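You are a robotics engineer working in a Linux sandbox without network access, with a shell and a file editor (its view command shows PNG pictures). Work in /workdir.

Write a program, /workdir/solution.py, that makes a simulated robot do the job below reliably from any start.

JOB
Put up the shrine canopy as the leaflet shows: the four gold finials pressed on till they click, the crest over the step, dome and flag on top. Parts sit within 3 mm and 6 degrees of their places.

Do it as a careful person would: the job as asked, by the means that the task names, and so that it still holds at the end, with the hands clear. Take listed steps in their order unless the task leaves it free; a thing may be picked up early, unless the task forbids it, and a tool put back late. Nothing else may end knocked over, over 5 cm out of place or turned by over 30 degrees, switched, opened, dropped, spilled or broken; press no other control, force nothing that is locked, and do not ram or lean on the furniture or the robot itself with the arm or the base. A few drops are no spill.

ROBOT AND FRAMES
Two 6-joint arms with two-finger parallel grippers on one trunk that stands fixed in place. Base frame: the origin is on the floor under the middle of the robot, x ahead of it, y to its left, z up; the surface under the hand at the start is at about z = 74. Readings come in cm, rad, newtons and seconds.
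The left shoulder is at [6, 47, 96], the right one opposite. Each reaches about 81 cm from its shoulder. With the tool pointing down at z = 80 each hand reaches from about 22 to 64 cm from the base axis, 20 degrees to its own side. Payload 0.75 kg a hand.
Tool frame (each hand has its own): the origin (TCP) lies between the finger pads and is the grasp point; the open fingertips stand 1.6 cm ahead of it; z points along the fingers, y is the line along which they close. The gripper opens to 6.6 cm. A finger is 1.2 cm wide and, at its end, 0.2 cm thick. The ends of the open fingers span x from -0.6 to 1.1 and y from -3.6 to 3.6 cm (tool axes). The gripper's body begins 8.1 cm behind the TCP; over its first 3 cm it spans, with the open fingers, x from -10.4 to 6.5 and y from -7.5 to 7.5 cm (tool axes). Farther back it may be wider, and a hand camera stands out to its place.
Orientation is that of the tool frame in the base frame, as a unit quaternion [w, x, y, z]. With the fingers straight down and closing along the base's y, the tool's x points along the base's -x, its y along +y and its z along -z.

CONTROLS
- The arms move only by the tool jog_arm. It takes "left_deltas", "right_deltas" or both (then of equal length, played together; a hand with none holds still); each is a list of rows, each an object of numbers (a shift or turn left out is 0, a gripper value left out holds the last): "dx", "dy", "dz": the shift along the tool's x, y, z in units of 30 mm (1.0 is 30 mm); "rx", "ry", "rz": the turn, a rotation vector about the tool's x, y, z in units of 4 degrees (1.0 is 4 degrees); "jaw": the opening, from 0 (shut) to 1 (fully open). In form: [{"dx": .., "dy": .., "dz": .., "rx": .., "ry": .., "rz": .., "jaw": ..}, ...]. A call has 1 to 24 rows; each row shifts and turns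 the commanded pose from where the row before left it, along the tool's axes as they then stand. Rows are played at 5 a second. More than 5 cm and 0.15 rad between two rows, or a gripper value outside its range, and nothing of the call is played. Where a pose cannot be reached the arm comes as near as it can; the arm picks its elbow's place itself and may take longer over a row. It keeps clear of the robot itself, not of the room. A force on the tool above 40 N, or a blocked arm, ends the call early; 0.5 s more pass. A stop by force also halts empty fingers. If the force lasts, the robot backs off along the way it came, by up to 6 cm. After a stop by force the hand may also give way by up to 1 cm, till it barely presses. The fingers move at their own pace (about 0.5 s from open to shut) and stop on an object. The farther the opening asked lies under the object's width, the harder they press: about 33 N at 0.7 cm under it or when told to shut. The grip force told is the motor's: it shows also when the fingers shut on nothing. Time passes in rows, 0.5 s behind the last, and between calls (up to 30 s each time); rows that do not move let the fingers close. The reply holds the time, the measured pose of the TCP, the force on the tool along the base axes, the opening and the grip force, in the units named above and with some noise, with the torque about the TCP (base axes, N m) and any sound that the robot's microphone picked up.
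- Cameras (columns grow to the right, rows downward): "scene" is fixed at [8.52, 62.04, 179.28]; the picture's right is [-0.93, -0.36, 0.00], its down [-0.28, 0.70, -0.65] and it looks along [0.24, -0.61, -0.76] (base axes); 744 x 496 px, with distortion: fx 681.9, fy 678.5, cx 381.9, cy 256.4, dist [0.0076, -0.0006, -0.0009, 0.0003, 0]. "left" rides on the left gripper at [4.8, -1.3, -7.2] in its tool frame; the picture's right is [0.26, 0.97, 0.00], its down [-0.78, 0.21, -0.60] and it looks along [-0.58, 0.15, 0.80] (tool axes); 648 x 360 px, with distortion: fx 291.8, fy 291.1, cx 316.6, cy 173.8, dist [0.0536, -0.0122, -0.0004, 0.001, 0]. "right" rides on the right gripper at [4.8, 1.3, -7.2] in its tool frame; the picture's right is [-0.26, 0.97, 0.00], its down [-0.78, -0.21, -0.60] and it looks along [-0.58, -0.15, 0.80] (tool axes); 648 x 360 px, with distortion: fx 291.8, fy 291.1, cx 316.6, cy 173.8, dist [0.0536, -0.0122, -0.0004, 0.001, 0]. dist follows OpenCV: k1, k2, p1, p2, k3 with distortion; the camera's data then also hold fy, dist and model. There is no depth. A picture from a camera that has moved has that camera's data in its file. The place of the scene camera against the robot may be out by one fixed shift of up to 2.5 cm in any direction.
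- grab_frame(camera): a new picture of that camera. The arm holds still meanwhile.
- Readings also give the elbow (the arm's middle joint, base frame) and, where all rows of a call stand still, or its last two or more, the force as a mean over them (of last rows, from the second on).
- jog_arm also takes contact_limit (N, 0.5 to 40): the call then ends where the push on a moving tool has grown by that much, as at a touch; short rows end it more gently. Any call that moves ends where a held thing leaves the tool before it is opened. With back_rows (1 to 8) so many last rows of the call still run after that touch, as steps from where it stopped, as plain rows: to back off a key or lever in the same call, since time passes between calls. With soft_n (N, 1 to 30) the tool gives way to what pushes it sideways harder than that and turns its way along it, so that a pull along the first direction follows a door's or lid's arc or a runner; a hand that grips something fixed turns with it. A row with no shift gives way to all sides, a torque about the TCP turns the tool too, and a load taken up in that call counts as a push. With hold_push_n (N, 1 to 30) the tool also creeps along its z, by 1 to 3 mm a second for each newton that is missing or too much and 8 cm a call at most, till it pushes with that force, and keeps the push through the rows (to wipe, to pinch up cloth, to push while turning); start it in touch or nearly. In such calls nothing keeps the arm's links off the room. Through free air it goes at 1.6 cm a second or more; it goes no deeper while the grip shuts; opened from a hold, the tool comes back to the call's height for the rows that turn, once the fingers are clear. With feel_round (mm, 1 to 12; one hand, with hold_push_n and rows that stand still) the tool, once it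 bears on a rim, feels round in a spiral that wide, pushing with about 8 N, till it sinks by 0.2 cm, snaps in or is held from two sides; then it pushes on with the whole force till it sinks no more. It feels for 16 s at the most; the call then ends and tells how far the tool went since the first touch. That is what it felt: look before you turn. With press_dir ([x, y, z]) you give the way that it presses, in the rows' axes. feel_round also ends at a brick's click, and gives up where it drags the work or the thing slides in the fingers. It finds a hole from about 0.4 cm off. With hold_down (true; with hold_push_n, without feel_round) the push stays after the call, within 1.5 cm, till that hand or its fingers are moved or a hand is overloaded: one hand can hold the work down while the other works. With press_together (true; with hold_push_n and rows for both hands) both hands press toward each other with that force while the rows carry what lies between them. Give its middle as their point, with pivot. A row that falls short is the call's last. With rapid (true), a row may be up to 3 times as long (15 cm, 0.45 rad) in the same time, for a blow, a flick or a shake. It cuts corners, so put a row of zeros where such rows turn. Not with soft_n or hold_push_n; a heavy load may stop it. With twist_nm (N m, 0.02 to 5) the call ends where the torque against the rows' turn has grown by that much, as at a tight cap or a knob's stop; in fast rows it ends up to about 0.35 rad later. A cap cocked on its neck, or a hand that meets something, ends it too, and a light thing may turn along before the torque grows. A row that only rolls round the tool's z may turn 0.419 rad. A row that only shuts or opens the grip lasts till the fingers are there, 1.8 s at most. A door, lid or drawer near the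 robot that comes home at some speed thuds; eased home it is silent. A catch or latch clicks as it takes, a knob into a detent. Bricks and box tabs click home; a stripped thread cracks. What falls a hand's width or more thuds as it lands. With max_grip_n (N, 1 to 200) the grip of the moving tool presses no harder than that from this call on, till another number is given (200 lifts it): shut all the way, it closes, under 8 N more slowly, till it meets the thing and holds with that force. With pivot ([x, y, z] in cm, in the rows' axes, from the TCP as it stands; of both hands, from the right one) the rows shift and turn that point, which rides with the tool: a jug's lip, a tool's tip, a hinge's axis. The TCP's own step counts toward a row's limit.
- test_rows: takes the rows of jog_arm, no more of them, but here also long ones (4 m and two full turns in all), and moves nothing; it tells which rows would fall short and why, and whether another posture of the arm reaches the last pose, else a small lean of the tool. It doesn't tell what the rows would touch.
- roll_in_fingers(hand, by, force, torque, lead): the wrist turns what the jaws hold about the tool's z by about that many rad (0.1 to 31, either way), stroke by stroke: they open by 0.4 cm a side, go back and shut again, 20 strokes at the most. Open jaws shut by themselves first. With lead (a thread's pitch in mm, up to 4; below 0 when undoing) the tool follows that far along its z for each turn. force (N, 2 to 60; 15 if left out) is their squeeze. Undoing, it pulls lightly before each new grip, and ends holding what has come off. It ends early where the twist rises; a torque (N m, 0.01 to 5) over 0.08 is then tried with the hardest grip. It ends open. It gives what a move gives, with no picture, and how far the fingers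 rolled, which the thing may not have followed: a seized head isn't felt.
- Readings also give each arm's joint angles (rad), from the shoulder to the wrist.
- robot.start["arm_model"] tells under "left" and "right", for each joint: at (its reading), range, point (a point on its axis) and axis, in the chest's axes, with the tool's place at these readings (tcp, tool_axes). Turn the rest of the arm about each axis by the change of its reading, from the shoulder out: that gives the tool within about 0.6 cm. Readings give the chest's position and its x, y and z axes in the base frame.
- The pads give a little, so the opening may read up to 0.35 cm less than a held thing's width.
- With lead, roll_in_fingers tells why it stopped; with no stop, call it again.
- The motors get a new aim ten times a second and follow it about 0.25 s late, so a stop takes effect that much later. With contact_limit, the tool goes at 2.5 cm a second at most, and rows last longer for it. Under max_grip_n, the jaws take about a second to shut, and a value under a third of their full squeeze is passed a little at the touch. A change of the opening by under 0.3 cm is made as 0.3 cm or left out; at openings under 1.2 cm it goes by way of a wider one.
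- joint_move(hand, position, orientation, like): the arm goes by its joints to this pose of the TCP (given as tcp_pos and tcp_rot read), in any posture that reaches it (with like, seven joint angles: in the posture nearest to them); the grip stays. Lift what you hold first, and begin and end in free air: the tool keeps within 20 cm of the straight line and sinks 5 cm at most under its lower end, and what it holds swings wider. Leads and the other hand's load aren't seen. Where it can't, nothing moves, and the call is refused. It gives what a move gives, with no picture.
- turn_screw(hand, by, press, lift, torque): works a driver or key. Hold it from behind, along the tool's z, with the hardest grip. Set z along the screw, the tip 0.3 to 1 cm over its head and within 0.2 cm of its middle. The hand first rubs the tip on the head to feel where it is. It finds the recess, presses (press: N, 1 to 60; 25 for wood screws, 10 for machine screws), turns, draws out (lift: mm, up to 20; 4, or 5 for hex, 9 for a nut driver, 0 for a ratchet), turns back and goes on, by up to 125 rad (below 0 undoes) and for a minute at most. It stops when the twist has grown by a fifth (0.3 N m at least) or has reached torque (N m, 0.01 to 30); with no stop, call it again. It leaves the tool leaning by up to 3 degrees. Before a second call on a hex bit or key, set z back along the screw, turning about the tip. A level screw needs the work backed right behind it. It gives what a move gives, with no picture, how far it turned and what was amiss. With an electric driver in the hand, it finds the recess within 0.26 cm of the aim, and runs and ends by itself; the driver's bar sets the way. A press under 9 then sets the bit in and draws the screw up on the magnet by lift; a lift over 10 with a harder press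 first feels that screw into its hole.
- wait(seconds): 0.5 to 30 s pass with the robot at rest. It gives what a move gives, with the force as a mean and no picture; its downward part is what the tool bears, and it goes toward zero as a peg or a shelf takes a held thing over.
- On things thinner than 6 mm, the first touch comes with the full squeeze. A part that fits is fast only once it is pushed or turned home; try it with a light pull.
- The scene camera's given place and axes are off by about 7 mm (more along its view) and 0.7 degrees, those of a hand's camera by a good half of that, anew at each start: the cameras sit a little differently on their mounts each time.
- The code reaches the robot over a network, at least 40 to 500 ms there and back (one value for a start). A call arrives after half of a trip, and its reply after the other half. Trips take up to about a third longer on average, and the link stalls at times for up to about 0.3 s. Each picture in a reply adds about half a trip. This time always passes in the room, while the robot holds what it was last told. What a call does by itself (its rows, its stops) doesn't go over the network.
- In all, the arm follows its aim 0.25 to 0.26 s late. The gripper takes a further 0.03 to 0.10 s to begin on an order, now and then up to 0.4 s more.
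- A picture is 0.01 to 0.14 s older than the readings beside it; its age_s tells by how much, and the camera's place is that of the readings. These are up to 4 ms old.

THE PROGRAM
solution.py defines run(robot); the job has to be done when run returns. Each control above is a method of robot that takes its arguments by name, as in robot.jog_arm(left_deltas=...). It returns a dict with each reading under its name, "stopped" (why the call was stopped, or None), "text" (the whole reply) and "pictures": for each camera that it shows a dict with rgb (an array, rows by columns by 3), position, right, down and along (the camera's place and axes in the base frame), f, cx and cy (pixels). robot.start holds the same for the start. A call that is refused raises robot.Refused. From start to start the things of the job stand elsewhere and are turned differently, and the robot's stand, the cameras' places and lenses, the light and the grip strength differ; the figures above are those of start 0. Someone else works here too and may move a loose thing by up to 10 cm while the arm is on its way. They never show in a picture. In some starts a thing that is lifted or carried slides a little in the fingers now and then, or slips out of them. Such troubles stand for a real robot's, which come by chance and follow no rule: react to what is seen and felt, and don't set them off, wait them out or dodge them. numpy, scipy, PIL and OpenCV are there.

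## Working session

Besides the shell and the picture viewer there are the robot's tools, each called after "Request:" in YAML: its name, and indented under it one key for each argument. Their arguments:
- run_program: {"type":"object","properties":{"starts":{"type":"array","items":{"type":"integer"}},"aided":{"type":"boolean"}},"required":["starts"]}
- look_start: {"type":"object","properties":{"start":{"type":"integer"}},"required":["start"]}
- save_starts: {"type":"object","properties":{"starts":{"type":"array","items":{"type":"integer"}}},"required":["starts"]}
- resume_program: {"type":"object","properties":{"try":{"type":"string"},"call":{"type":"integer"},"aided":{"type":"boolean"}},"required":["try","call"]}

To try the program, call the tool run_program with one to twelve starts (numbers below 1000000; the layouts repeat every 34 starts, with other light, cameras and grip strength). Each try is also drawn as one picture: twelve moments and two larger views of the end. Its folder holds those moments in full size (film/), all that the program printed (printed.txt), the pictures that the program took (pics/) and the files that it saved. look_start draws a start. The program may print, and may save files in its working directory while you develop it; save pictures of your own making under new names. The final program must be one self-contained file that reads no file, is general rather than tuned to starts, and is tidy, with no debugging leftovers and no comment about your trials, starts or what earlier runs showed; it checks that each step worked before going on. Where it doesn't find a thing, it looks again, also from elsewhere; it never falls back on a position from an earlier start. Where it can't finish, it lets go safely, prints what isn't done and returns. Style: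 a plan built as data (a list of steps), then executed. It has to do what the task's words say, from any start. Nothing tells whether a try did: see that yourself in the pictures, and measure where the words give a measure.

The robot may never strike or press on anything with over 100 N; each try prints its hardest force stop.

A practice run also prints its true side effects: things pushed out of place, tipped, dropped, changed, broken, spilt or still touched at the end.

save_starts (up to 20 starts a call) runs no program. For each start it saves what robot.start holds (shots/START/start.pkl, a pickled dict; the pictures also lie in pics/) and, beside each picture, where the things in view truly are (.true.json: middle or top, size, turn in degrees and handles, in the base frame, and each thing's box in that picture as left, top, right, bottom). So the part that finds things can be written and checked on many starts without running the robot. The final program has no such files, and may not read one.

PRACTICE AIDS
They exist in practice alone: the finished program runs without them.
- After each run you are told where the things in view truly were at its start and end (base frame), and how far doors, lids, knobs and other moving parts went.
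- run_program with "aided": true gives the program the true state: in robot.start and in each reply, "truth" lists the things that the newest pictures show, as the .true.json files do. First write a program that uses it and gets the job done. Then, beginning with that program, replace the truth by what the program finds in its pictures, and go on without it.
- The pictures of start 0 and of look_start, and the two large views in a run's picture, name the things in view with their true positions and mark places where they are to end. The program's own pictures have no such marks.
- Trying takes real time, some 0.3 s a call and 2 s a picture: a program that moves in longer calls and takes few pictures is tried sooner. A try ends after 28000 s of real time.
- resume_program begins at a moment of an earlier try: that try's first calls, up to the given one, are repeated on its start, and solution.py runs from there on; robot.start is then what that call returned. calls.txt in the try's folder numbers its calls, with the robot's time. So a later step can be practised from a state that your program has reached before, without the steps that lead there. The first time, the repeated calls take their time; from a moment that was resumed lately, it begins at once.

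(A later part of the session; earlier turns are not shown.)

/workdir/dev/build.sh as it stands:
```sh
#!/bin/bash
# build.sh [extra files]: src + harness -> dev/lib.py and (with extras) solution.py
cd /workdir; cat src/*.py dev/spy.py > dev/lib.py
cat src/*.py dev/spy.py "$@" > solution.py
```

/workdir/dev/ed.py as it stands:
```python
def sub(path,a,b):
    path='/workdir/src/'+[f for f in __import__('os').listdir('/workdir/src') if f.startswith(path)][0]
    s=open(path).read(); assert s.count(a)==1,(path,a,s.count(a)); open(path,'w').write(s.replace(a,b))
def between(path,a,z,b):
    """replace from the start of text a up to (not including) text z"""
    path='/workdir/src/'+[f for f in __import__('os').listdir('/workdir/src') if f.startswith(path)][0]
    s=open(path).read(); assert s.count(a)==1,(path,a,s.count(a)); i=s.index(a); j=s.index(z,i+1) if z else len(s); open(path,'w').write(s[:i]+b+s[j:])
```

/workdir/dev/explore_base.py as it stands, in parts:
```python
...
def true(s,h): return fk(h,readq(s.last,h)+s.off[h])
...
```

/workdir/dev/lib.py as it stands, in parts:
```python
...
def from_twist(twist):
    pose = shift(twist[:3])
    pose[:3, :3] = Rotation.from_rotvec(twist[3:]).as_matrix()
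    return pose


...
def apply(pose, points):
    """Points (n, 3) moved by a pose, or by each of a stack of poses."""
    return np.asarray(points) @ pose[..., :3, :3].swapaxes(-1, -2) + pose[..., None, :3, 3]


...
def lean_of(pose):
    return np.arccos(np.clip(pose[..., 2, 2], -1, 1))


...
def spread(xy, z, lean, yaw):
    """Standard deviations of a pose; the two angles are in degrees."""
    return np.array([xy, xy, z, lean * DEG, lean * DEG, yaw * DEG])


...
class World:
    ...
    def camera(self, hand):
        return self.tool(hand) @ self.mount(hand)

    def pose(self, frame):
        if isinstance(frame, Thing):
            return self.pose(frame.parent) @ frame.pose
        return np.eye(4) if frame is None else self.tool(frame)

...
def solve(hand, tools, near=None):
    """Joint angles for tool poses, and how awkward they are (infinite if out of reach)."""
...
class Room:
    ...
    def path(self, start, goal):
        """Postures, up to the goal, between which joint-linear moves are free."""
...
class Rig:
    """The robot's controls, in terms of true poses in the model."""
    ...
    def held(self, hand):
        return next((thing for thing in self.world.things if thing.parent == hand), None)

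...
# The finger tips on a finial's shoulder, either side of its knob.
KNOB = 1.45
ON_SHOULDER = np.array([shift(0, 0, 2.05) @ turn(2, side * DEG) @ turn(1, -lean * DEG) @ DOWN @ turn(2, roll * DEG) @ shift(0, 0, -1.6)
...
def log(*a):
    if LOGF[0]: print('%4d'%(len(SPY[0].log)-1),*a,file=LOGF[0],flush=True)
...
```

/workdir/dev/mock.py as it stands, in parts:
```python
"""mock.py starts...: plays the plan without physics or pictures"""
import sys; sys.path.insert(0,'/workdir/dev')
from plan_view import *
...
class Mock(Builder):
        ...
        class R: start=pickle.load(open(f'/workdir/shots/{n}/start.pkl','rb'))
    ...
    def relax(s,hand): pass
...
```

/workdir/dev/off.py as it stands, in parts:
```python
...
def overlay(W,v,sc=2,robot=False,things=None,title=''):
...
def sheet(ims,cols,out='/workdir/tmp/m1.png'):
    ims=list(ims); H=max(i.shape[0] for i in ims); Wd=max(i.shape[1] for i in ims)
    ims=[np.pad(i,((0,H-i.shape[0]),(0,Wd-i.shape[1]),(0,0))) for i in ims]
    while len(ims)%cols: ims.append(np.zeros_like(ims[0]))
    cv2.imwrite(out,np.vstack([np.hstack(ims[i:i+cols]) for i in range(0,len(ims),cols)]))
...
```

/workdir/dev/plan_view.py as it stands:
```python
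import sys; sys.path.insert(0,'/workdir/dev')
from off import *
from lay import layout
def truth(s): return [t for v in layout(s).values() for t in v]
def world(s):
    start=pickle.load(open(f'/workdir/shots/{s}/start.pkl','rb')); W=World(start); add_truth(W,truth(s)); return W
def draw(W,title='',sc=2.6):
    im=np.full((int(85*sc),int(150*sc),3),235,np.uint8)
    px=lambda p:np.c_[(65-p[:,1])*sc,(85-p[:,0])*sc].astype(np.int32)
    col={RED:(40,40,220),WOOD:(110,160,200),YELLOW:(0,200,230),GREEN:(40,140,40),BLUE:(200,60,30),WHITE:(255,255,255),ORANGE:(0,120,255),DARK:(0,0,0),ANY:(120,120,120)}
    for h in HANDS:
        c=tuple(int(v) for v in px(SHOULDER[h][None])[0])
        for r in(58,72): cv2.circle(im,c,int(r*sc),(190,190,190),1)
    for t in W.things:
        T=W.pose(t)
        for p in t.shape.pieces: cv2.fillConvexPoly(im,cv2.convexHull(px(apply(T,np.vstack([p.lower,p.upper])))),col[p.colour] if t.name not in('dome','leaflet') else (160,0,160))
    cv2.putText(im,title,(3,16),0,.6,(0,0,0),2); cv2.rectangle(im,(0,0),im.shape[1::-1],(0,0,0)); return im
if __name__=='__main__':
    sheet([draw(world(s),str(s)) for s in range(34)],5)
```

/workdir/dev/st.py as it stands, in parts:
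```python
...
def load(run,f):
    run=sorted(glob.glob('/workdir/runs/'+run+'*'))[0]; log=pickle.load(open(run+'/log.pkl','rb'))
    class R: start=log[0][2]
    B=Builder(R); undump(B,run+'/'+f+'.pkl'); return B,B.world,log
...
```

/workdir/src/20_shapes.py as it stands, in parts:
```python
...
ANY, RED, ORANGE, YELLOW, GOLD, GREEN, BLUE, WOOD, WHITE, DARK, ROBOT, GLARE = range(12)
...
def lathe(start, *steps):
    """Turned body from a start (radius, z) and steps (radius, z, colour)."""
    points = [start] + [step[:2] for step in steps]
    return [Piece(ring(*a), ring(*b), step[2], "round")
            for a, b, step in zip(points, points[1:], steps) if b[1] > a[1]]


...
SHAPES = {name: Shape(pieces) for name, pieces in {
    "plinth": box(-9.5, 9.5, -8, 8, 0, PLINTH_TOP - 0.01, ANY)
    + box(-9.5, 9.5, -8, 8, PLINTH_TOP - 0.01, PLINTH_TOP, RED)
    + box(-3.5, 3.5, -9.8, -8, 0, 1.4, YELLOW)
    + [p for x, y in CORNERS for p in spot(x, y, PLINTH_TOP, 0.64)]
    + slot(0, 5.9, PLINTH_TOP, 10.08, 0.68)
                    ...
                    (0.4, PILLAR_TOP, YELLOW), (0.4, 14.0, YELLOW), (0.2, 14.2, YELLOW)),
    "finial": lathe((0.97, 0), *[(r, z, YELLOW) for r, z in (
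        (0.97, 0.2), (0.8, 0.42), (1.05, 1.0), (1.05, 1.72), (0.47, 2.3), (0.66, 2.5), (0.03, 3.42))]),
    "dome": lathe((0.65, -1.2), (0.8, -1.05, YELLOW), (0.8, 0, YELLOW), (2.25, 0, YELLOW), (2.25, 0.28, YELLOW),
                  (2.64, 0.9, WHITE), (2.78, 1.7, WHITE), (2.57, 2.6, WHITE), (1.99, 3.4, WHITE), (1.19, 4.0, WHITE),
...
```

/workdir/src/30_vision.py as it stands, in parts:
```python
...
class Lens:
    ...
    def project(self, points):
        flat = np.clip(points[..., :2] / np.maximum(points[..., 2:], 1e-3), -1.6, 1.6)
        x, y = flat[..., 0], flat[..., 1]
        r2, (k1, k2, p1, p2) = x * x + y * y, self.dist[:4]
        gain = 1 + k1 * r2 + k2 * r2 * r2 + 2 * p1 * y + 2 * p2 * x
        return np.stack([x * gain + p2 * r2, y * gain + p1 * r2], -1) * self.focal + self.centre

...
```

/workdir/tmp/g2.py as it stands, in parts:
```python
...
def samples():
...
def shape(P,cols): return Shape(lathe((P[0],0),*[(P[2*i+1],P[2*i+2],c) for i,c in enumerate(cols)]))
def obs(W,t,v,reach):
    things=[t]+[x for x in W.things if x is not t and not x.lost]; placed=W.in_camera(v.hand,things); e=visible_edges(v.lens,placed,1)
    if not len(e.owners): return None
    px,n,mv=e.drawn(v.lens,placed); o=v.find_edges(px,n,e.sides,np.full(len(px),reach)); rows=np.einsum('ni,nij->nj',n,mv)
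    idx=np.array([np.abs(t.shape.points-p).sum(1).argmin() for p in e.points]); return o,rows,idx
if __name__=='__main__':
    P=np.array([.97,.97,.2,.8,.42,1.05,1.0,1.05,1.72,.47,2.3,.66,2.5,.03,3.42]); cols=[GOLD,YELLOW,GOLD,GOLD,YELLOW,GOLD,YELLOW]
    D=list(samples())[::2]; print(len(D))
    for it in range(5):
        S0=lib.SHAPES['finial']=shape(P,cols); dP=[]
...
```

```bash
cd /workdir && python3 -c "
import json,glob
T=json.load(open(glob.glob('shots/0/**/*scene*.true.json',recursive=True)[0]))['things']
print([t for t in T if 'finial' in t['name']][0])"
sed -i 's/P=np.array(\[.97,.97,.2,.8,.42,1.05,1.0,1.05,1.72,.47,2.3,.66,2.5,.03,3.42\])/P=np.array([.93,.94,.23,.79,.5,1.0,.84,1.05,1.79,.48,2.29,.67,2.58,.07,3.42])/; s/for it in range(5)/for it in range(9)/; s/(it>0)/(it>2)/' tmp/g2.py
cat >> tmp/g2.py <<'EOF'
    ims=[]
    for key,W,t,views,T in D[::len(D)//9][:9]:
        for v in views:
            u=v.lens.project(apply(inv(W.camera(v.hand))@t.pose,[(0,0,1.3)]))[0]; d=(inv(W.camera(v.hand))@t.pose)[2,3]
            sc=3 if d<13 else 6; im=overlay(W,v,sc=sc,things=[x for x in W.things if not x.lost])
            x,y=im.shape[1]-int(u[0]*sc),im.shape[0]-int(u[1]*sc); im=np.pad(im,((200,200),(200,200),(0,0)))[y+20:y+380,x+70:x+330]; ims.append(im)
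    sheet(ims,6)
    print([(round(np.degrees(lean_of(t.pose))),T['tilt'],round(t.pose[2,3]+1.71-T['centre'][2],2)) for key,W,t,views,T in D if T])
EOF
python3 tmp/g2.py | cut -c1-900 | sed 's/np.float64//g'
```

```text
{'name': 'gold finial', 'centre': [30.5, 13.2, 77.7], 'size': [2.1, 2.1, 3.4], 'yaw': -77.0, 'tilt': 0, 'foot_top_z': [76.0, 79.4], 'box': [371, 400, 384, 417]}
42
0 [0.93 0.94 0.23 0.79 0.5  1.   0.84 1.05 1.79 0.48 2.29 0.67 2.58 0.07 3.42] [3028. 1299.  604. 1369.  807.  522.] [0.43 0.2  0.59 0.38]
1 [0.93 0.94 0.23 0.79 0.5  1.   0.84 1.05 1.79 0.48 2.29 0.67 2.58 0.07 3.42] [3025. 1823. 1175. 1350.  860.  657.] [0.6  0.39 0.64 0.49]
2 [0.93 0.94 0.23 0.79 0.5  1.   0.84 1.05 1.79 0.48 2.29 0.67 2.58 0.07 3.42] [3013. 1978. 1509. 1315.  889.  692.] [0.66 0.5  0.68 0.53]
3 [0.93 0.93 0.23 0.79 0.5  1.   0.83 1.05 1.79 0.48 2.29 0.67 2.58 0.08 3.42] [3011. 2028. 1650. 1314.  903.  719.] [0.67 0.55 0.69 0.55]
4 [0.93 0.93 0.23 0.79 0.5  0.99 0.82 1.05 1.79 0.48 2.29 0.67 2.58 0.08 3.42] [3044. 2104. 1737. 1353.  937.  762.] [0.69 0.57 0.69 0.56]
5 [0.93 0.93 0.24 0.79 0.51 0.99 0.81 1.04 1.79 0.48 2.29 0.67 2.59 0.08 3.42] [3104. 2186. 1821. 1359.  951.  772.] [0.7  0.59 0.7  0.57]
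6 [0.93 0.93 0.24 0.79 0.51 0.98 0.81 1.04 1.79 0.48 2.29 0.67 2.59 0.09 3.42] [3105. 2192. 1864. 1357.  950.  778.] [0.71 0.6  0.7  0.57]
7 [0.93 0.93 0.24 0.79 0.51 0.98 0.81 1.04 1.8  0.48 2.29 0.67 2.59 0.09 3.42] [3117. 2210. 1879. 1369.  963.  789.] [0.71 0.6  0.7  0.58]
8 [0.93 0.92 0.24 0.78 0.51 0.98 0.8  1.04 1.8  0.48 2.29 0.67 2.59 0.09 3.42] [3118. 2225. 1876. 1373.  959.  795.] [0.71 0.6  0.7  0.58]
[0.   0.   0.   0.01 0.   0.   0.01 0.   0.   0.   0.   0.   0.   0.   0.  ]
[(4, 5, (0.05)), (7, 9, (0.03)), (6, 6, (0.06)), (6, 5, (0.06)), (2, 2, (0.12)), (1, 1, (0.04)), (2, 1, (0.12)), (6, 6, (-0.02)), (1, 1, (0.12)), (3, 3, (0.05)), (2, 1, (0.13)), (1, 0, (0.1)), (5, 8, (0.09)), (2, 2, (0.06)), (0, 1, (0.06)), (1, 1, (0.12)), (2, 1, (0.12)), (4, 6, (0.03)), (1, 6, (0.1)), (3, 4, (0.18)), (2, 3, (0.08)), (1, 0, (0.04)), (0, 0, (0.05)), (1, 0, (0.1)), (2, 2, (0.12)), (2, 2, (0.11)), (3, 5, (0.16)), (8, 10, (0.17)), (2, 2, (0.02)), (4, 9, (0.02)), (1, 3, (0.1)), (1, 0, (0.04)), (2, 3, (0.11)), (1, 1, (0.08)), (2, 1, 
```

View /workdir/tmp/m1.png

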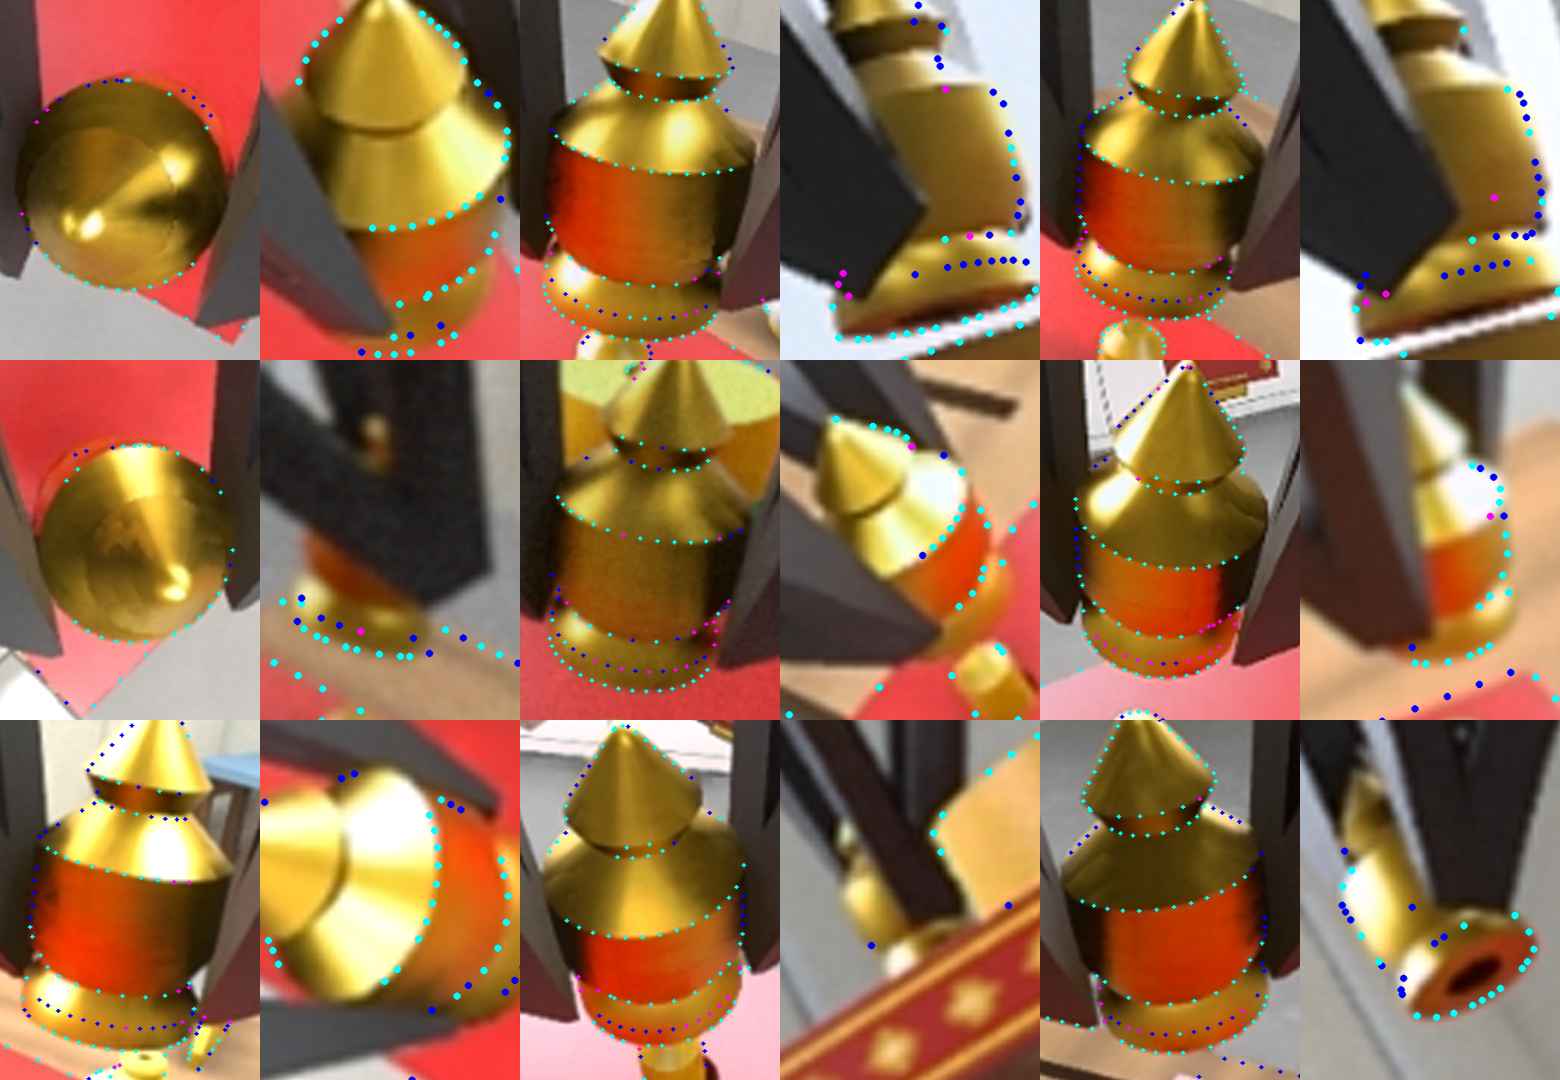

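```bash
cd /workdir && cat > tmp/g3.py <<'EOF'
import sys; sys.path.insert(0,'/workdir/tmp')
from g2 import *
D=list(samples())[1::2]; P0=[t.pose for _,_,t,_,_ in D]
Y,G=YELLOW,GOLD
V={'old':([.97,.97,.2,.8,.42,1.05,1.0,1.05,1.72,.47,2.3,.66,2.5,.03,3.42],[Y]*7),
'A':([.93,.93,.24,.78,.5,.98,.8,1.04,1.8,.48,2.29,.67,2.59,.08,3.42],[Y,Y,G,G,Y,G,Y]),
'Acyl':([.95,.95,.24,.78,.5,1.04,.8,1.04,1.8,.48,2.3,.67,2.6,.08,3.42],[Y,Y,G,G,Y,G,Y]),
'Gfoot':([.93,.93,.24,.78,.5,.98,.8,1.04,1.8,.48,2.29,.67,2.59,.08,3.42],[G,G,G,G,Y,G,Y]),
}
for name,(P,cols) in V.items():
    lib.SHAPES['finial']=shape(np.array(P),cols); stat=np.zeros((2,3)); res=[]
    for (key,W,t,views,T),p in zip(D,P0):
        t.pose=p
        for it in range(8):
            A=[];b=[]
            for j,v in enumerate(views):
                r=obs(W,t,v,5.0 if it<3 else 2.5)
                if r is None: continue
                o,rows,idx=r; ok=np.isfinite(o)
                if it==7: stat[j]+=(len(o),(np.abs(o)<1.2).sum(),(np.abs(o)<.6).sum())
                w=1/np.sqrt((1.5 if it<3 else .5)**2+o[ok]**2); A.append(rows[ok]*w[:,None]); b.append(o[ok]*w)
            A=np.vstack(A); b=np.concatenate(b); t.pose=t.pose@from_twist(np.linalg.solve(A.T@A+np.diag(1/spread(.1,.15,3,.01)**2),A.T@b))
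        if T: res.append((np.degrees(lean_of(t.pose))-T['tilt'],t.pose[2,3]+1.7-T['centre'][2]))
    print(name,stat.ravel(),(stat[:,1:]/stat[:,:1]).ravel(),'tilt,z err mean',np.mean(res,0),'sd',np.std(res,0),'max',np.abs(res).max(0))
EOF
python3 tmp/g3.py
```

```text
old [1745.  927.  701.  848.  532.  394.] [0.53 0.4  0.63 0.46] tilt,z err mean [0.54 0.13] sd [2.95 0.14] max [9.71 0.84]
A [2776. 1827. 1529. 1169.  839.  692.] [0.66 0.55 0.72 0.59] tilt,z err mean [0.39 0.09] sd [2.42 0.13] max [9.28 0.71]
Acyl [2727. 1767. 1432. 1180.  843.  663.] [0.65 0.53 0.71 0.56] tilt,z err mean [0.73 0.09] sd [2.97 0.13] max [10.77  0.7 ]
Gfoot [2540. 1925. 1613. 1057.  842.  700.] [0.76 0.64 0.8  0.66] tilt,z err mean [-0.06  0.08] sd [2.01 0.14] max [7.07 0.88]
```

```bash
cd /workdir && python3 - <<'EOF'
import sys; sys.path.insert(0,'/workdir/dev')
from ed import *
between('20','''    "finial": lathe(''','''    "dome": lathe(''','''    "finial": lathe((0.93, 0), (0.93, 0.24, GOLD), (0.78, 0.5, GOLD), (0.98, 0.8, GOLD), (1.04, 1.8, GOLD),
                    (0.48, 2.29, YELLOW), (0.67, 2.59, GOLD), (0.08, 3.42, YELLOW)),
''')
sub('70','KNOB = 1.45','KNOB = 1.5')
EOF
cat > tmp/x3.py <<'EOF'
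_press=Rig.press; NPRESS=[0]
def _skipping(R,hand,goal,pushes):
    if R.held(hand):
        NPRESS[0]+=1
        if NPRESS[0]==1+int(abs(SPY[0].start['left_tcp_pos'][0])*100)%4: log('   SKIP in-grip press'); R.relax(hand); return False
    return _press(R,hand,goal,pushes)
Rig.press=_skipping
EOF
bash dev/build.sh tmp/x3.py; FAST=1 OMP_NUM_THREADS=1 python3 dev/mock.py 18
```

```text
18 cpu 47 82 doR0 DRAW-pl scL15 raL30 raL30 piL30 piL0 piL15 piL0 roR15 fiL30 fiL15 fiL0 fiL0 crR0 doR15 flR120 > OK
```

Request:
run_program:
  starts: [2,5,8,9,11,12,13,14]
  aided: true

```text
start 2: the program ran to its end; ended at 412 s after 236 calls; force stops 1, the hardest at 40 N; side effects: none; picture: runs/029_start2/film.png
truly, at the start (base frame, cm): canopy plinth middle [50.5, -2.8, 75.4], turned -93.0 degrees; pillar middle [56.8, 34.5, 82.4], turned -93.0 degrees; pillar middle [56.5, 28.9, 82.4], turned -93.0 degrees; pillar middle [56.3, 23.3, 82.4], turned -93.0 degrees; pillar middle [56.1, 17.7, 82.4], turned -93.0 degrees; back screen middle [63.4, 25.8, 80.7], turned -93.0 degrees; side railing middle [49.2, 32.4, 77.2], turned -93.0 degrees; side railing middle [48.7, 20.4, 77.2], turned -93.0 degrees; canopy roof middle [58.4, -33.2, 77.7], turned -98.0 degrees; dome middle [31.9, -24.7, 76.5], turned -171.0 degrees; saffron flag middle [34.3, -11.2, 74.4], turned -55.0 degrees; crest middle [43.1, -37.6, 77.6], turned -98.0 degrees; gold finial middle [42.3, 35.1, 77.7], turned -93.0 degrees; gold finial middle [42.1, 29.5, 77.7], turned -93.0 degrees; gold finial middle [41.8, 23.9, 77.7], turned -93.0 degrees; gold finial middle [41.6, 18.3, 77.7], turned -93.0 degrees
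truly, at the end (base frame, cm): canopy plinth middle [41.4, 0.4, 75.4], turned -90.0 degrees; pillar middle [56.8, 34.5, 82.4], turned -93.0 degrees; pillar middle [56.5, 28.9, 82.4], turned -93.0 degrees; pillar middle [56.3, 23.3, 82.4], turned -93.0 degrees; pillar middle [56.1, 17.7, 82.4], turned -93.0 degrees; back screen middle [64.3, 25.6, 80.7], turned -93.0 degrees; side railing middle [49.2, 32.4, 77.2], turned -93.0 degrees; side railing middle [48.7, 20.4, 77.2], turned -93.0 degrees; canopy roof middle [58.4, -33.2, 77.7], turned -98.0 degrees; dome middle [31.9, -24.7, 76.5], turned -171.0 degrees; saffron flag middle [52.7, -57.6, 74.4], turned -91.0 degrees; crest middle [43.1, -37.6, 77.6], turned -98.0 degrees; gold finial middle [42.3, 35.1, 77.7], turned -93.0 degrees; gold finial middle [42.1, 29.5, 77.7], turned -93.0 degrees; gold finial middle [41.8, 23.9, 77.7], turned -93.0 degrees; gold finial middle [41.6, 18.3, 77.7], turned -93.0 degrees
back screen: stopped in row 8 (left hand): the force on the tool passed its limit at 40 N (the readings are from after the stop); the commanded pose is now the measured one
back screen: the screen is not where it was
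back screen: no hand can reach the screen
back screen: no hand can reach the screen
back screen: no hand can reach the screen
back screen: no hand can reach the screen
Not done: back screen, put the tray back, right railing, left railing, back right pillar, back left pillar, front right pillar, front left pillar, roof, back right finial, press the back right finial home, front right finial, press the front right finial home, back left finial, press the back left finial home, front left finial, press the front left finial home, crest, dome, flag, look the shrine over

start 5: the program ran to its end; ended at 1101 s after 902 calls; force stops 0; side effects: none; picture: runs/029_start5/film.png
truly, at the start (base frame, cm): canopy plinth middle [46.1, -14.8, 75.4], turned -76.0 degrees; pillar middle [47.5, 23.7, 82.4], turned -88.0 degrees; pillar middle [47.7, 18.1, 82.4], turned -88.0 degrees; pillar middle [47.9, 12.5, 82.4], turned -88.0 degrees; pillar middle [48.1, 6.9, 82.4], turned -88.0 degrees; back screen middle [54.8, 15.6, 80.7], turned -88.0 degrees; side railing middle [40.1, 21.1, 77.2], turned -88.0 degrees; side railing middle [40.5, 9.1, 77.2], turned -88.0 degrees; canopy roof middle [49.2, -43.6, 77.7], turned -84.0 degrees; dome middle [28.8, -15.7, 77.1], turned 20.0 degrees; saffron flag middle [28.2, -49.0, 74.4], turned 50.0 degrees; crest middle [35.5, -51.8, 77.6], turned -84.0 degrees; gold finial middle [33.0, 23.2, 77.7], turned -88.0 degrees; gold finial middle [33.2, 17.6, 77.7], turned -88.0 degrees; gold finial middle [33.4, 12.0, 77.7], turned -88.0 degrees; gold finial middle [33.6, 6.4, 77.7], turned -88.0 degrees
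truly, at the end (base frame, cm): canopy plinth middle [31.9, -9.2, 75.4], turned -92.0 degrees; pillar middle [26.7, -16.4, 83.2], turned 147.0 degrees; pillar middle [38.5, -16.8, 83.2], turned 132.0 degrees; back screen middle [38.7, -9.4, 81.5], turned -92.0 degrees; side railing middle [32.6, -16.6, 78.0], turned 177.0 degrees; canopy roof middle [32.8, -9.3, 90.7], turned -92.0 degrees; dome middle [32.8, -9.3, 94.3], turned 34.0 degrees; saffron flag middle [32.9, -10.7, 99.5], turned -90.0 degrees; crest middle [25.9, -9.1, 91.6], turned -92.0 degrees; gold finial middle [26.7, -16.4, 91.7], turned -107.0 degrees; gold finial middle [38.9, -2.0, 91.7], turned -61.0 degrees; gold finial middle [38.5, -16.8, 91.7], turned -92.0 degrees; gold finial middle [27.1, -1.7, 91.7], turned -91.0 degrees; roof board middle [44.2, -44.2, 75.0], turned -84.0 degrees
The shrine canopy is up.

start 8: the program ran to its end; ended at 1408 s after 841 calls; force stops 0; side effects: none; picture: runs/029_start8/film.png
truly, at the start (base frame, cm): canopy plinth middle [56.0, -8.6, 75.4], turned -88.0 degrees; pillar middle [56.6, 26.7, 82.4], turned -96.0 degrees; pillar middle [56.1, 21.1, 82.4], turned -96.0 degrees; pillar middle [55.5, 15.6, 82.4], turned -96.0 degrees; pillar middle [54.9, 10.0, 82.4], turned -96.0 degrees; back screen middle [62.7, 17.7, 80.7], turned -96.0 degrees; side railing middle [48.9, 25.1, 77.2], turned -96.0 degrees; side railing middle [47.7, 13.1, 77.2], turned -96.0 degrees; canopy roof middle [55.8, -37.9, 77.7], turned -93.0 degrees; dome middle [35.7, -7.8, 77.1], turned -102.0 degrees; saffron flag middle [39.6, -19.6, 74.4], turned 109.0 degrees; crest middle [41.1, -43.9, 77.6], turned -93.0 degrees; gold finial middle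 [42.2, 28.2, 77.7], turned -96.0 degrees; gold finial middle [41.6, 22.6, 77.7], turned -96.0 degrees; gold finial middle [41.1, 17.0, 77.7], turned -96.0 degrees; gold finial middle [40.5, 11.4, 77.7], turned -96.0 degrees
truly, at the end (base frame, cm): canopy plinth middle [39.4, -4.5, 75.4], turned -90.0 degrees; pillar middle [54.1, 22.9, 82.4], turned -97.0 degrees; pillar middle [55.3, 18.9, 82.4], turned -99.0 degrees; pillar middle [54.4, 13.4, 82.4], turned -99.0 degrees; pillar middle [53.5, 7.8, 82.4], turned -99.0 degrees; back screen middle [62.6, 14.8, 80.7], turned -99.0 degrees; side railing middle [48.4, 23.2, 77.2], turned -99.0 degrees; side railing middle [46.5, 11.3, 77.2], turned -99.0 degrees; canopy roof middle [55.8, -37.9, 77.7], turned -93.0 degrees; dome middle [41.8, -29.2, 77.9], turned -131.0 degrees; saffron flag middle [41.3, -60.8, 74.4], turned -24.0 degrees; crest middle [41.1, -43.9, 77.6], turned -93.0 degrees; gold finial middle [41.8, 26.7, 77.7], turned -99.0 degrees; gold finial middle [41.0, 21.2, 77.7], turned -99.0 degrees; gold finial middle [40.1, 15.6, 77.7], turned -99.0 degrees; gold finial middle [39.1, 10.0, 77.7], turned -99.0 degrees
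back screen: the screen is not where it was
back screen: the screen is nowhere to be seen
back screen: the screen is nowhere to be seen
back screen: the screen is nowhere to be seen
back screen: the screen is nowhere to be seen
back screen: the screen is nowhere to be seen
Not done: back screen, put the tray back, right railing, left railing, back right pillar, back left pillar, front right pillar, front left pillar, roof, back right finial, press the back right finial home, front right finial, press the front right finial home, back left finial, press the back left finial home, front left finial, press the front left finial home, crest, dome, flag, look the shrine over

start 9: the program ran to its end; ended at 1393 s after 1005 calls; force stops 0; side effects: none; picture: runs/029_start9/film.png
truly, at the start (base frame, cm): canopy plinth middle [48.9, -11.8, 75.4], turned -99.0 degrees; pillar middle [52.2, 28.6, 82.4], turned -87.0 degrees; pillar middle [52.4, 23.0, 82.4], turned -87.0 degrees; pillar middle [52.7, 17.4, 82.4], turned -87.0 degrees; pillar middle [53.0, 11.8, 82.4], turned -87.0 degrees; back screen middle [59.6, 20.6, 80.7], turned -87.0 degrees; side railing middle [44.8, 25.8, 77.2], turned -87.0 degrees; side railing middle [45.4, 13.8, 77.2], turned -87.0 degrees; canopy roof middle [53.9, -39.1, 77.7], turned -97.0 degrees; dome middle [32.1, -17.4, 77.1], turned -125.0 degrees; saffron flag middle [34.6, -4.1, 74.4], turned 10.0 degrees; crest middle [38.6, -43.8, 77.6], turned -97.0 degrees; gold finial middle [37.7, 27.8, 77.7], turned -87.0 degrees; gold finial middle [38.0, 22.2, 77.7], turned -87.0 degrees; gold finial middle [38.3, 16.6, 77.7], turned -87.0 degrees; gold finial middle [38.5, 11.1, 77.7], turned -87.0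 degrees
truly, at the end (base frame, cm): canopy plinth middle [37.3, -4.8, 75.4], turned -92.0 degrees; pillar middle [32.1, -12.0, 83.2], turned -136.0 degrees; pillar middle [43.8, -12.4, 83.2], turned -168.0 degrees; back screen middle [44.1, -5.0, 81.5], turned -92.0 degrees; side railing middle [38.0, -12.2, 78.0], turned 178.0 degrees; canopy roof middle [38.2, -4.8, 90.7], turned -92.0 degrees; dome middle [38.3, -4.8, 94.3], turned -113.0 degrees; saffron flag middle [38.2, -6.1, 99.4], turned -91.0 degrees; crest middle [31.3, -4.5, 91.6], turned -92.0 degrees; gold finial middle [43.8, -12.4, 91.7], turned 58.0 degrees; gold finial middle [32.1, -12.0, 91.7], turned -17.0 degrees; gold finial middle [44.3, 2.4, 91.7], turned -79.0 degrees; gold finial middle [32.5, 2.8, 91.7], turned -107.0 degrees; roof board middle [48.9, -38.5, 75.0], turned -97.0 degrees
back screen: the screen is not where it was
The shrine canopy is up.

start 11: the program ran to its end; ended at 1336 s after 1297 calls; force stops 0; side effects: none; picture: runs/029_start11/film.png
truly, at the start (base frame, cm): canopy plinth middle [49.7, -5.8, 75.4], turned -68.0 degrees; pillar middle [53.6, 33.3, 82.4], turned -100.0 degrees; pillar middle [52.7, 27.8, 82.4], turned -100.0 degrees; pillar middle [51.8, 22.3, 82.4], turned -100.0 degrees; pillar middle [50.8, 16.7, 82.4], turned -100.0 degrees; back screen middle [59.1, 23.9, 80.7], turned -100.0 degrees; side railing middle [45.8, 32.2, 77.2], turned -100.0 degrees; side railing middle [43.8, 20.4, 77.2], turned -100.0 degrees; canopy roof middle [53.7, -33.1, 77.7], turned -94.0 degrees; dome middle [32.3, -11.1, 77.1], turned 174.0 degrees; saffron flag middle [28.0, -24.7, 74.4], turned 92.0 degrees; crest middle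 [38.7, -38.7, 77.6], turned -94.0 degrees; gold finial middle [39.3, 35.7, 77.7], turned -100.0 degrees; gold finial middle [38.4, 30.2, 77.7], turned -100.0 degrees; gold finial middle [37.5, 24.7, 77.7], turned -100.0 degrees; gold finial middle [36.5, 19.2, 77.7], turned -100.0 degrees
truly, at the end (base frame, cm): canopy plinth middle [36.6, 0.3, 75.4], turned -91.0 degrees; pillar middle [31.5, -7.0, 83.2], turned -152.0 degrees; pillar middle [31.7, 7.8, 83.2], turned -137.0 degrees; pillar middle [43.3, -7.2, 83.2], turned -149.0 degrees; pillar middle [43.5, 7.6, 83.2], turned -119.0 degrees; back screen middle [43.4, 0.2, 81.5], turned -91.0 degrees; side railing middle [37.4, -7.1, 78.0], turned 0.0 degrees; side railing middle [37.6, 7.7, 78.0], turned 179.0 degrees; canopy roof middle [37.4, 0.3, 90.7], turned -91.0 degrees; dome middle [37.4, 0.2, 94.3], turned 160.0 degrees; saffron flag middle [37.3, -1.1, 99.4], turned -92.0 degrees; crest middle [30.6, 0.3, 91.6], turned -91.0 degrees; gold finial middle [43.3, -7.2, 91.7], turned 103.0 degrees; gold finial middle [31.7, 7.8, 91.7], turned -136.0 degrees; gold finial middle [43.5, 7.6, 91.7], turned -166.0 degrees; gold finial middle [31.5, -7.0, 91.7], turned -76.0 degrees
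crest: the crest does not go in
flag: the flag does not go in
The shrine canopy is up.

start 12: the program ran to its end; ended at 967 s after 787 calls; force stops 0; side effects: none; picture: runs/029_start12/film.png
truly, at the start (base frame, cm): canopy plinth middle [57.5, -18.3, 75.4], turned -103.0 degrees; pillar middle [62.2, 17.3, 82.4], turned -99.0 degrees; pillar middle [61.3, 11.8, 82.4], turned -99.0 degrees; pillar middle [60.4, 6.3, 82.4], turned -99.0 degrees; pillar middle [59.5, 0.7, 82.4], turned -99.0 degrees; back screen middle [67.8, 7.9, 80.7], turned -99.0 degrees; side railing middle [54.4, 16.2, 77.2], turned -99.0 degrees; side railing middle [52.5, 4.3, 77.2], turned -99.0 degrees; canopy roof middle [63.4, -47.1, 77.7], turned -88.0 degrees; dome middle [40.4, -25.4, 77.1], turned 162.0 degrees; saffron flag middle [38.6, -52.7, 74.4], turned 32.0 degrees; crest middle [49.1, -54.1, 77.6], turned -88.0 degrees; gold finial middle [47.9, 19.6, 77.7], turned -99.0 degrees; gold finial middle [47.0, 14.1, 77.7], turned -99.0 degrees; gold finial middle [46.1, 8.6, 77.7], turned -99.0 degrees; gold finial middle [45.2, 3.1, 77.7], turned -99.0 degrees
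truly, at the end (base frame, cm): canopy plinth middle [41.7, -9.6, 75.4], turned -92.0 degrees; pillar middle [48.7, -2.3, 83.2], turned -122.0 degrees; pillar middle [36.5, -16.8, 83.2], turned -91.0 degrees; pillar middle [36.9, -2.0, 83.2], turned -122.0 degrees; pillar middle [48.3, -17.2, 83.2], turned -32.0 degrees; back screen middle [48.5, -9.8, 81.5], turned -92.0 degrees; side railing middle [42.4, -17.0, 78.0], turned 179.0 degrees; side railing middle [42.8, -2.2, 78.0], turned -2.0 degrees; canopy roof middle [42.6, -9.6, 90.7], turned -92.0 degrees; dome middle [48.7, -39.5, 77.9], turned 152.0 degrees; saffron flag middle [38.6, -52.7, 74.4], turned 32.0 degrees; crest middle [49.1, -54.1, 77.6], turned -88.0 degrees; gold finial middle [45.7, 21.3, 77.7], turned -100.0 degrees; gold finial middle [44.8, 15.9, 77.7], turned -100.0 degrees; gold finial middle [43.7, 10.4, 77.7], turned -100.0 degrees; gold finial middle [42.7, 4.9, 77.7], turned -100.0 degrees
bring the screen within reach: the railing is not where it was
back screen: the screen is not where it was
put the tray back: the railing is not where it was
back right finial: no free way for the right arm
back right finial: no free way for the right arm
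back right finial: no free way for the right arm
back right finial: no free way for the right arm
back right finial: no free way for the right arm
back right finial: no free way for the right arm
Not done: back right finial, press the back right finial home, front right finial, press the front right finial home, back left finial, press the back left finial home, front left finial, press the front left finial home, crest, dome, flag, look the shrine over

start 13: the program ran to its end; ended at 1204 s after 972 calls; force stops 1, the hardest at 40 N; side effects: none; picture: runs/029_start13/film.png
truly, at the start (base frame, cm): canopy plinth middle [51.1, -11.3, 75.4], turned -91.0 degrees; pillar middle [53.7, 22.7, 82.4], turned -101.0 degrees; pillar middle [52.7, 17.2, 82.4], turned -101.0 degrees; pillar middle [51.6, 11.7, 82.4], turned -101.0 degrees; pillar middle [50.5, 6.2, 82.4], turned -101.0 degrees; back screen middle [59.0, 13.1, 80.7], turned -101.0 degrees; side railing middle [45.9, 21.7, 77.2], turned -101.0 degrees; side railing middle [43.6, 9.9, 77.2], turned -101.0 degrees; canopy roof middle [53.2, -43.5, 77.7], turned -98.0 degrees; dome middle [39.8, -33.6, 77.9], turned -98.0 degrees; saffron flag middle [33.9, -14.2, 74.4], turned -155.0 degrees; crest middle [37.9, -48.1, 77.6], turned -98.0 degrees; gold finial middle [39.5, 25.4, 77.7], turned -101.0 degrees; gold finial middle [38.4, 19.9, 77.7], turned -101.0 degrees; gold finial middle [37.4, 14.4, 77.7], turned -101.0 degrees; gold finial middle [36.3, 8.9, 77.7], turned -101.0 degrees
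truly, at the end (base frame, cm): canopy plinth middle [36.3, -7.6, 75.4], turned -90.0 degrees; pillar middle [43.1, -0.2, 83.2], turned -119.0 degrees; pillar middle [31.3, -15.0, 83.2], turned -90.0 degrees; pillar middle [31.3, -0.2, 83.2], turned -121.0 degrees; pillar middle [43.1, -14.9, 83.2], turned 149.0 degrees; back screen middle [43.0, -7.6, 81.5], turned -90.0 degrees; side railing middle [37.2, -15.0, 78.0], turned 180.0 degrees; side railing middle [37.2, -0.2, 78.0], turned -180.0 degrees; canopy roof middle [37.3, -7.5, 90.7], turned -90.0 degrees; dome middle [37.2, -7.5, 94.3], turned -68.0 degrees; saffron flag middle [37.3, -8.8, 99.4], turned -91.0 degrees; crest middle [30.5, -7.5, 91.6], turned -90.0 degrees; gold finial middle [43.1, -14.9, 91.7], turned 59.0 degrees; gold finial middle [31.3, -15.0, 91.7], turned -135.0 degrees; gold finial middle [43.1, -0.2, 91.7], turned -134.0 degrees; gold finial middle [31.3, -0.2, 91.7], turned -121.0 degrees
back screen: stopped (left hand): the force on the tool passed its limit at 40 N (the readings are from after the stop); the commanded pose is now the measured one
The shrine canopy is up.

start 14: the program ran to its end; ended at 1433 s after 1077 calls; force stops 0; side effects: none; picture: runs/029_start14/film.png
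truly, at the start (base frame, cm): canopy plinth middle [50.7, -20.5, 75.4], turned -89.0 degrees; pillar middle [51.0, 21.4, 82.4], turned -81.0 degrees; pillar middle [51.9, 15.9, 82.4], turned -81.0 degrees; pillar middle [52.7, 10.4, 82.4], turned -81.0 degrees; pillar middle [53.6, 4.8, 82.4], turned -81.0 degrees; back screen middle [59.2, 14.2, 80.7], turned -81.0 degrees; side railing middle [44.0, 17.9, 77.2], turned -81.0 degrees; side railing middle [45.8, 6.0, 77.2], turned -81.0 degrees; canopy roof middle [53.7, -49.9, 77.7], turned -99.0 degrees; dome middle [33.0, -23.2, 77.1], turned -84.0 degrees; saffron flag middle [27.4, -62.3, 74.5], turned -88.0 degrees; crest middle [38.4, -54.1, 77.6], turned -99.0 degrees; gold finial middle [36.7, 19.2, 77.7], turned -81.0 degrees; gold finial middle [37.5, 13.6, 77.7], turned -81.0 degrees; gold finial middle [38.4, 8.1, 77.7], turned -81.0 degrees; gold finial middle [39.3, 2.6, 77.7], turned -81.0 degrees
truly, at the end (base frame, cm): canopy plinth middle [36.8, -12.8, 75.4], turned -91.0 degrees; pillar middle [43.7, -5.4, 83.2], turned -91.0 degrees; pillar middle [31.9, -5.2, 83.2], turned -108.0 degrees; pillar middle [31.7, -20.0, 83.2], turned 179.0 degrees; pillar middle [43.4, -20.3, 83.2], turned 146.0 degrees; back screen middle [43.5, -12.9, 81.5], turned -91.0 degrees; side railing middle [37.8, -5.4, 78.0], turned -1.0 degrees; side railing middle [37.6, -20.2, 78.0], turned 179.0 degrees; canopy roof middle [37.7, -12.7, 90.7], turned -91.0 degrees; dome middle [37.7, -12.6, 94.3], turned -86.0 degrees; saffron flag middle [37.6, -14.0, 99.4], turned -90.0 degrees; crest middle [30.9, -12.5, 91.6], turned -92.0 degrees; gold finial middle [31.9, -5.2, 91.7], turned -136.0 degrees; gold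 finial middle [31.7, -20.0, 91.7], turned 162.0 degrees; gold finial middle [43.4, -20.3, 91.7], turned -62.0 degrees; gold finial middle [43.7, -5.4, 91.7], turned -53.0 degrees
flag: the flag does not sit in its place
The shrine canopy is up.
```

```bash
cd /workdir && python3 dev/sum.py 029 | cut -c1-200; for s in 2 8 9 13; do echo "--- $s"; awk '/== back screen/,/== put the tray/' runs/029_start$s/log.txt | cut -c1-170 | head -12; done
```

```text
## 029_start11 1297 END t 1336.3 cpu 218 bad,flagyaw ([], -1.0)
   1015 the crest does not go in | run @ crest
   1250 the flag does not go in | run @ flag
## 029_start12 787 END t 966.4 cpu 154 bad,flagyaw (['finial[ -7.1   5.5 -14. ]', 'finial[ -7.1  -6.3 -14. ]', 'finial[-21.9   5.5 -14. ]', 'finial[-21.9  -6.3 -14. ]', 'crest[ 44.2  14.8 -14. ]', 'do
    183 the railing is not where it was | reach_screen draw_tray draw reach_for insist @ bring the screen within reach
    248 the screen is not where it was | fetch take pick reach_for insist @ back screen
    382 the railing is not where it was | return_tray draw_tray draw reach_for insist @ put the tray back
    780 no free way for the right arm | fetch take pick reach_for travel path @ back right finial
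## 029_start13 972 END t 1204.0 cpu 173 bad,flagyaw ([], -1.0)
    148 TEXT joint_move stopped (left hand): the force on the tool passed its limit at 40 N (the readings are from after the stop); the commanded pose is now the measured on @ back screen
    148 stopped (left hand): the force on the tool passed its limit at 40 N (the readings are from after the stop); the commanded pose is now the measured one | run approach @ back screen
## 029_start14 1077 END t 1433.2 cpu 194 bad,flagyaw (['railing[-14.8  -0.    0. ]'], 1.0)
   1013 the flag does not sit in its place | fit bring @ flag
## 029_start2 236 END t 411.8 cpu 119 bad,flagyaw (['pillar[-9.9 19.7 -0.8]', 'pillar[-9.9  7.9 -0.8]', 'pillar[-24.7  19.7  -0.8]', 'pillar[-24.7   7.9  -0.8]', 'finial[-10.5   5.2 -14. ]', 'finial[-
    135 TEXT jog_arm stopped in row 8 (left hand): the force on the tool passed its limit at 40 N (the readings are from after the stop); the commanded pose is now the measu @ back screen
    135 stopped in row 8 (left hand): the force on the tool passed its limit at 40 N (the readings are from after the stop); the commanded pose is now the measured one | fet @ back screen
    140 the screen is not where it was | fetch take pick reach_for insist @ back screen
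    234 no hand can reach the screen | fetch take pull_nearer @ back screen
## 029_start5 902 END t 1101.3 cpu 164 bad,flagyaw ([], 2.0)
## 029_start8 841 END t 1408.1 cpu 408 bad,flagyaw (['pillar[-4.9 19.1 -0.8]', 'pillar[-4.9  7.3 -0.8]', 'pillar[-19.7  19.1  -0.8]', 'pillar[-19.7   7.3  -0.8]', 'finial[ -7.1   4.7 -14. ]', 'finial[
    193 the screen is not where it was | fetch take pick grip @ back screen
    312 the screen is nowhere to be seen | recover find @ back screen
## 029_start9 1005 END t 1393.0 cpu 182 bad,flagyaw ([], 1.0)
    183 the screen is not where it was | fetch take pick reach_for insist @ back screen
--- 2
 125 == back screen t 216.7 cpu 67
 125 screen left 3 cost 4.3 30.0 [0.  0.  8.3]
 135 TEXT jog_arm stopped in row 8 (left hand): the force on the tool passed its limit at 40 N (the readings are from after the stop); the commanded pose is now the measu
 135 !! TROUBLE stopped in row 8 (left hand): the force on the tool passed its limit at 40 N (the readings are from after the stop); the commanded pose is now the measure
 136 screen left 3 cost 4.2 30.0 [0.  0.  8.3]
 140 !! TROUBLE the screen is not where it was | fit bring fetch take pick reach_for insist
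 148    confirm parts tray [True, True]
 155    confirm screen [False, False]
 172    confirm screen [False, False]
 181    confirm screen [False, False]
 230    relocated screen 6.6 [67.23 18.15 75.16] 87.51305175889848
 234    confirm screen [None, None, True, False]
--- 8
 176 == back screen t 272.6 cpu 78
 176 screen left 27 cost 6.8 45.0 [-5.25  0.    7.95]
 193 !! TROUBLE the screen is not where it was | fit bring fetch take pick grip
 201    confirm parts tray [True, True]
 205    confirm screen [False, False]
 217    confirm screen [False, None, False]
 268    confirm screen [False, False]
 289    confirm screen [False, False]
 312 !! TROUBLE the screen is nowhere to be seen | recover find
 323    confirm screen [False, False]
 332    confirm screen [False, False]
 382    confirm screen [False, False]
--- 9
 176 == back screen t 286.5 cpu 88
 176 screen left 3 cost 3.1 30.0 [0.  0.  8.3]
 183 !! TROUBLE the screen is not where it was | fit bring fetch take pick reach_for insist
 189    confirm parts tray [True, True]
 193    confirm screen [True, True]
 193 screen left 3 cost 2.9 30.0 [0.  0.  8.3]
 215    tip [-0.03  0.37  2.71] rot [ 0.18 -4.2   0.44] [-2.5, 3.4, 1.4] 17/24 67/73 36/47 158/163 [([44.3, -4.6, 86.1], 5)]
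 218    tip [0.13 0.05 0.63] rot [-0.22 -4.67  0.08] [3.2, -3.1, 3.2] 12/24 79/90 63/73 130/139 [([44.0, -4.7, 84.0], 6)]
 222    tip [ 0.38  0.12 -0.4 ] rot [-0.83 -5.   -0.16] [1.5, -1.3, 3.3] 9/25 73/78 71/84 105/107 [([44.1, -4.9, 83.0], 6)]
 225    tip [-0.    0.17 -1.2 ] rot [-0.66 -5.21  0.01] [8.4, -7.8, 1.5] 10/21 52/61 84/91 91/91 [([44.2, -4.5, 82.3], 5)]
 228    tip [-0.14  0.16 -0.75] rot [ 0.26 -0.09  0.24] [-13.7, 16.0, -0.8] 9/22 56/62 90/103 91/91 [([44.1, -5.0, 82.3], 0)]
 231    tip [-0.02  0.21 -1.46] rot [0.09 0.05 0.06] [-4.8, 4.9, 2.0] 7/14 57/60 91/102 111/111 [([44.1, -5.1, 81.5], 0)]
--- 13
 132 == back screen t 213.9 cpu 80
 132 screen left 26 cost 7.0 45.0 [-5.25  0.    7.95]
 148 TEXT joint_move stopped (left hand): the force on the tool passed its limit at 40 N (the readings are from after the stop); the commanded pose is now the measured on
 148 !! TROUBLE stopped (left hand): the force on the tool passed its limit at 40 N (the readings are from after the stop); the commanded pose is now the measured one | f
 157    tip [-0.32 -0.3   2.61] rot [-1.08 -3.22  0.02] [-1.8, 1.8, 1.7] 16/29 65/69 55/57 111/111 [([43.1, -7.4, 85.7], 3)]
 160    tip [ 0.17 -0.08  1.04] rot [-0.12 -4.93 -0.06] [0.9, -0.2, 3.0] 14/26 68/69 73/73 111/111 [([43.2, -7.7, 84.3], 5)]
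 164    tip [ 0.29  0.02 -0.66] rot [-0.06 -4.55  0.  ] [-7.5, 7.2, 3.3] 9/21 54/60 95/95 53/54 [([43.3, -7.8, 82.6], 4)]
 167    tip [ 0.19  0.05 -0.78] rot [ 0.07 -4.56 -0.2 ] [3.8, -2.2, 1.6] 9/18 46/51 96/97 65/67 [([43.3, -7.7, 82.5], 5)]
 170    tip [-0.   -0.02 -1.04] rot [-0.2  -4.72 -0.02] [6.1, -8.2, -1.2] 10/18 45/50 93/93 65/67 [([43.3, -7.5, 82.2], 5)]
 173    tip [-0.08  0.01 -0.67] rot [ 0.44 -0.21 -0.05] [-7.6, 6.2, 2.1] 9/17 56/61 101/101 76/76 [([43.2, -7.8, 82.2], 1)]
 176    tip [-0.03  0.02 -1.4 ] rot [ 0.27 -0.16  0.02] [-9.5, 9.7, 4.5] 10/36 49/50 103/104 56/56 [([43.2, -7.8, 81.5], 0)]
 181    seated [-0.05 -0.   -0.01  0.01 -0.03 -0.02] 31/35 86/87 [([43.2, -7.8, 81.5], 0)]
```

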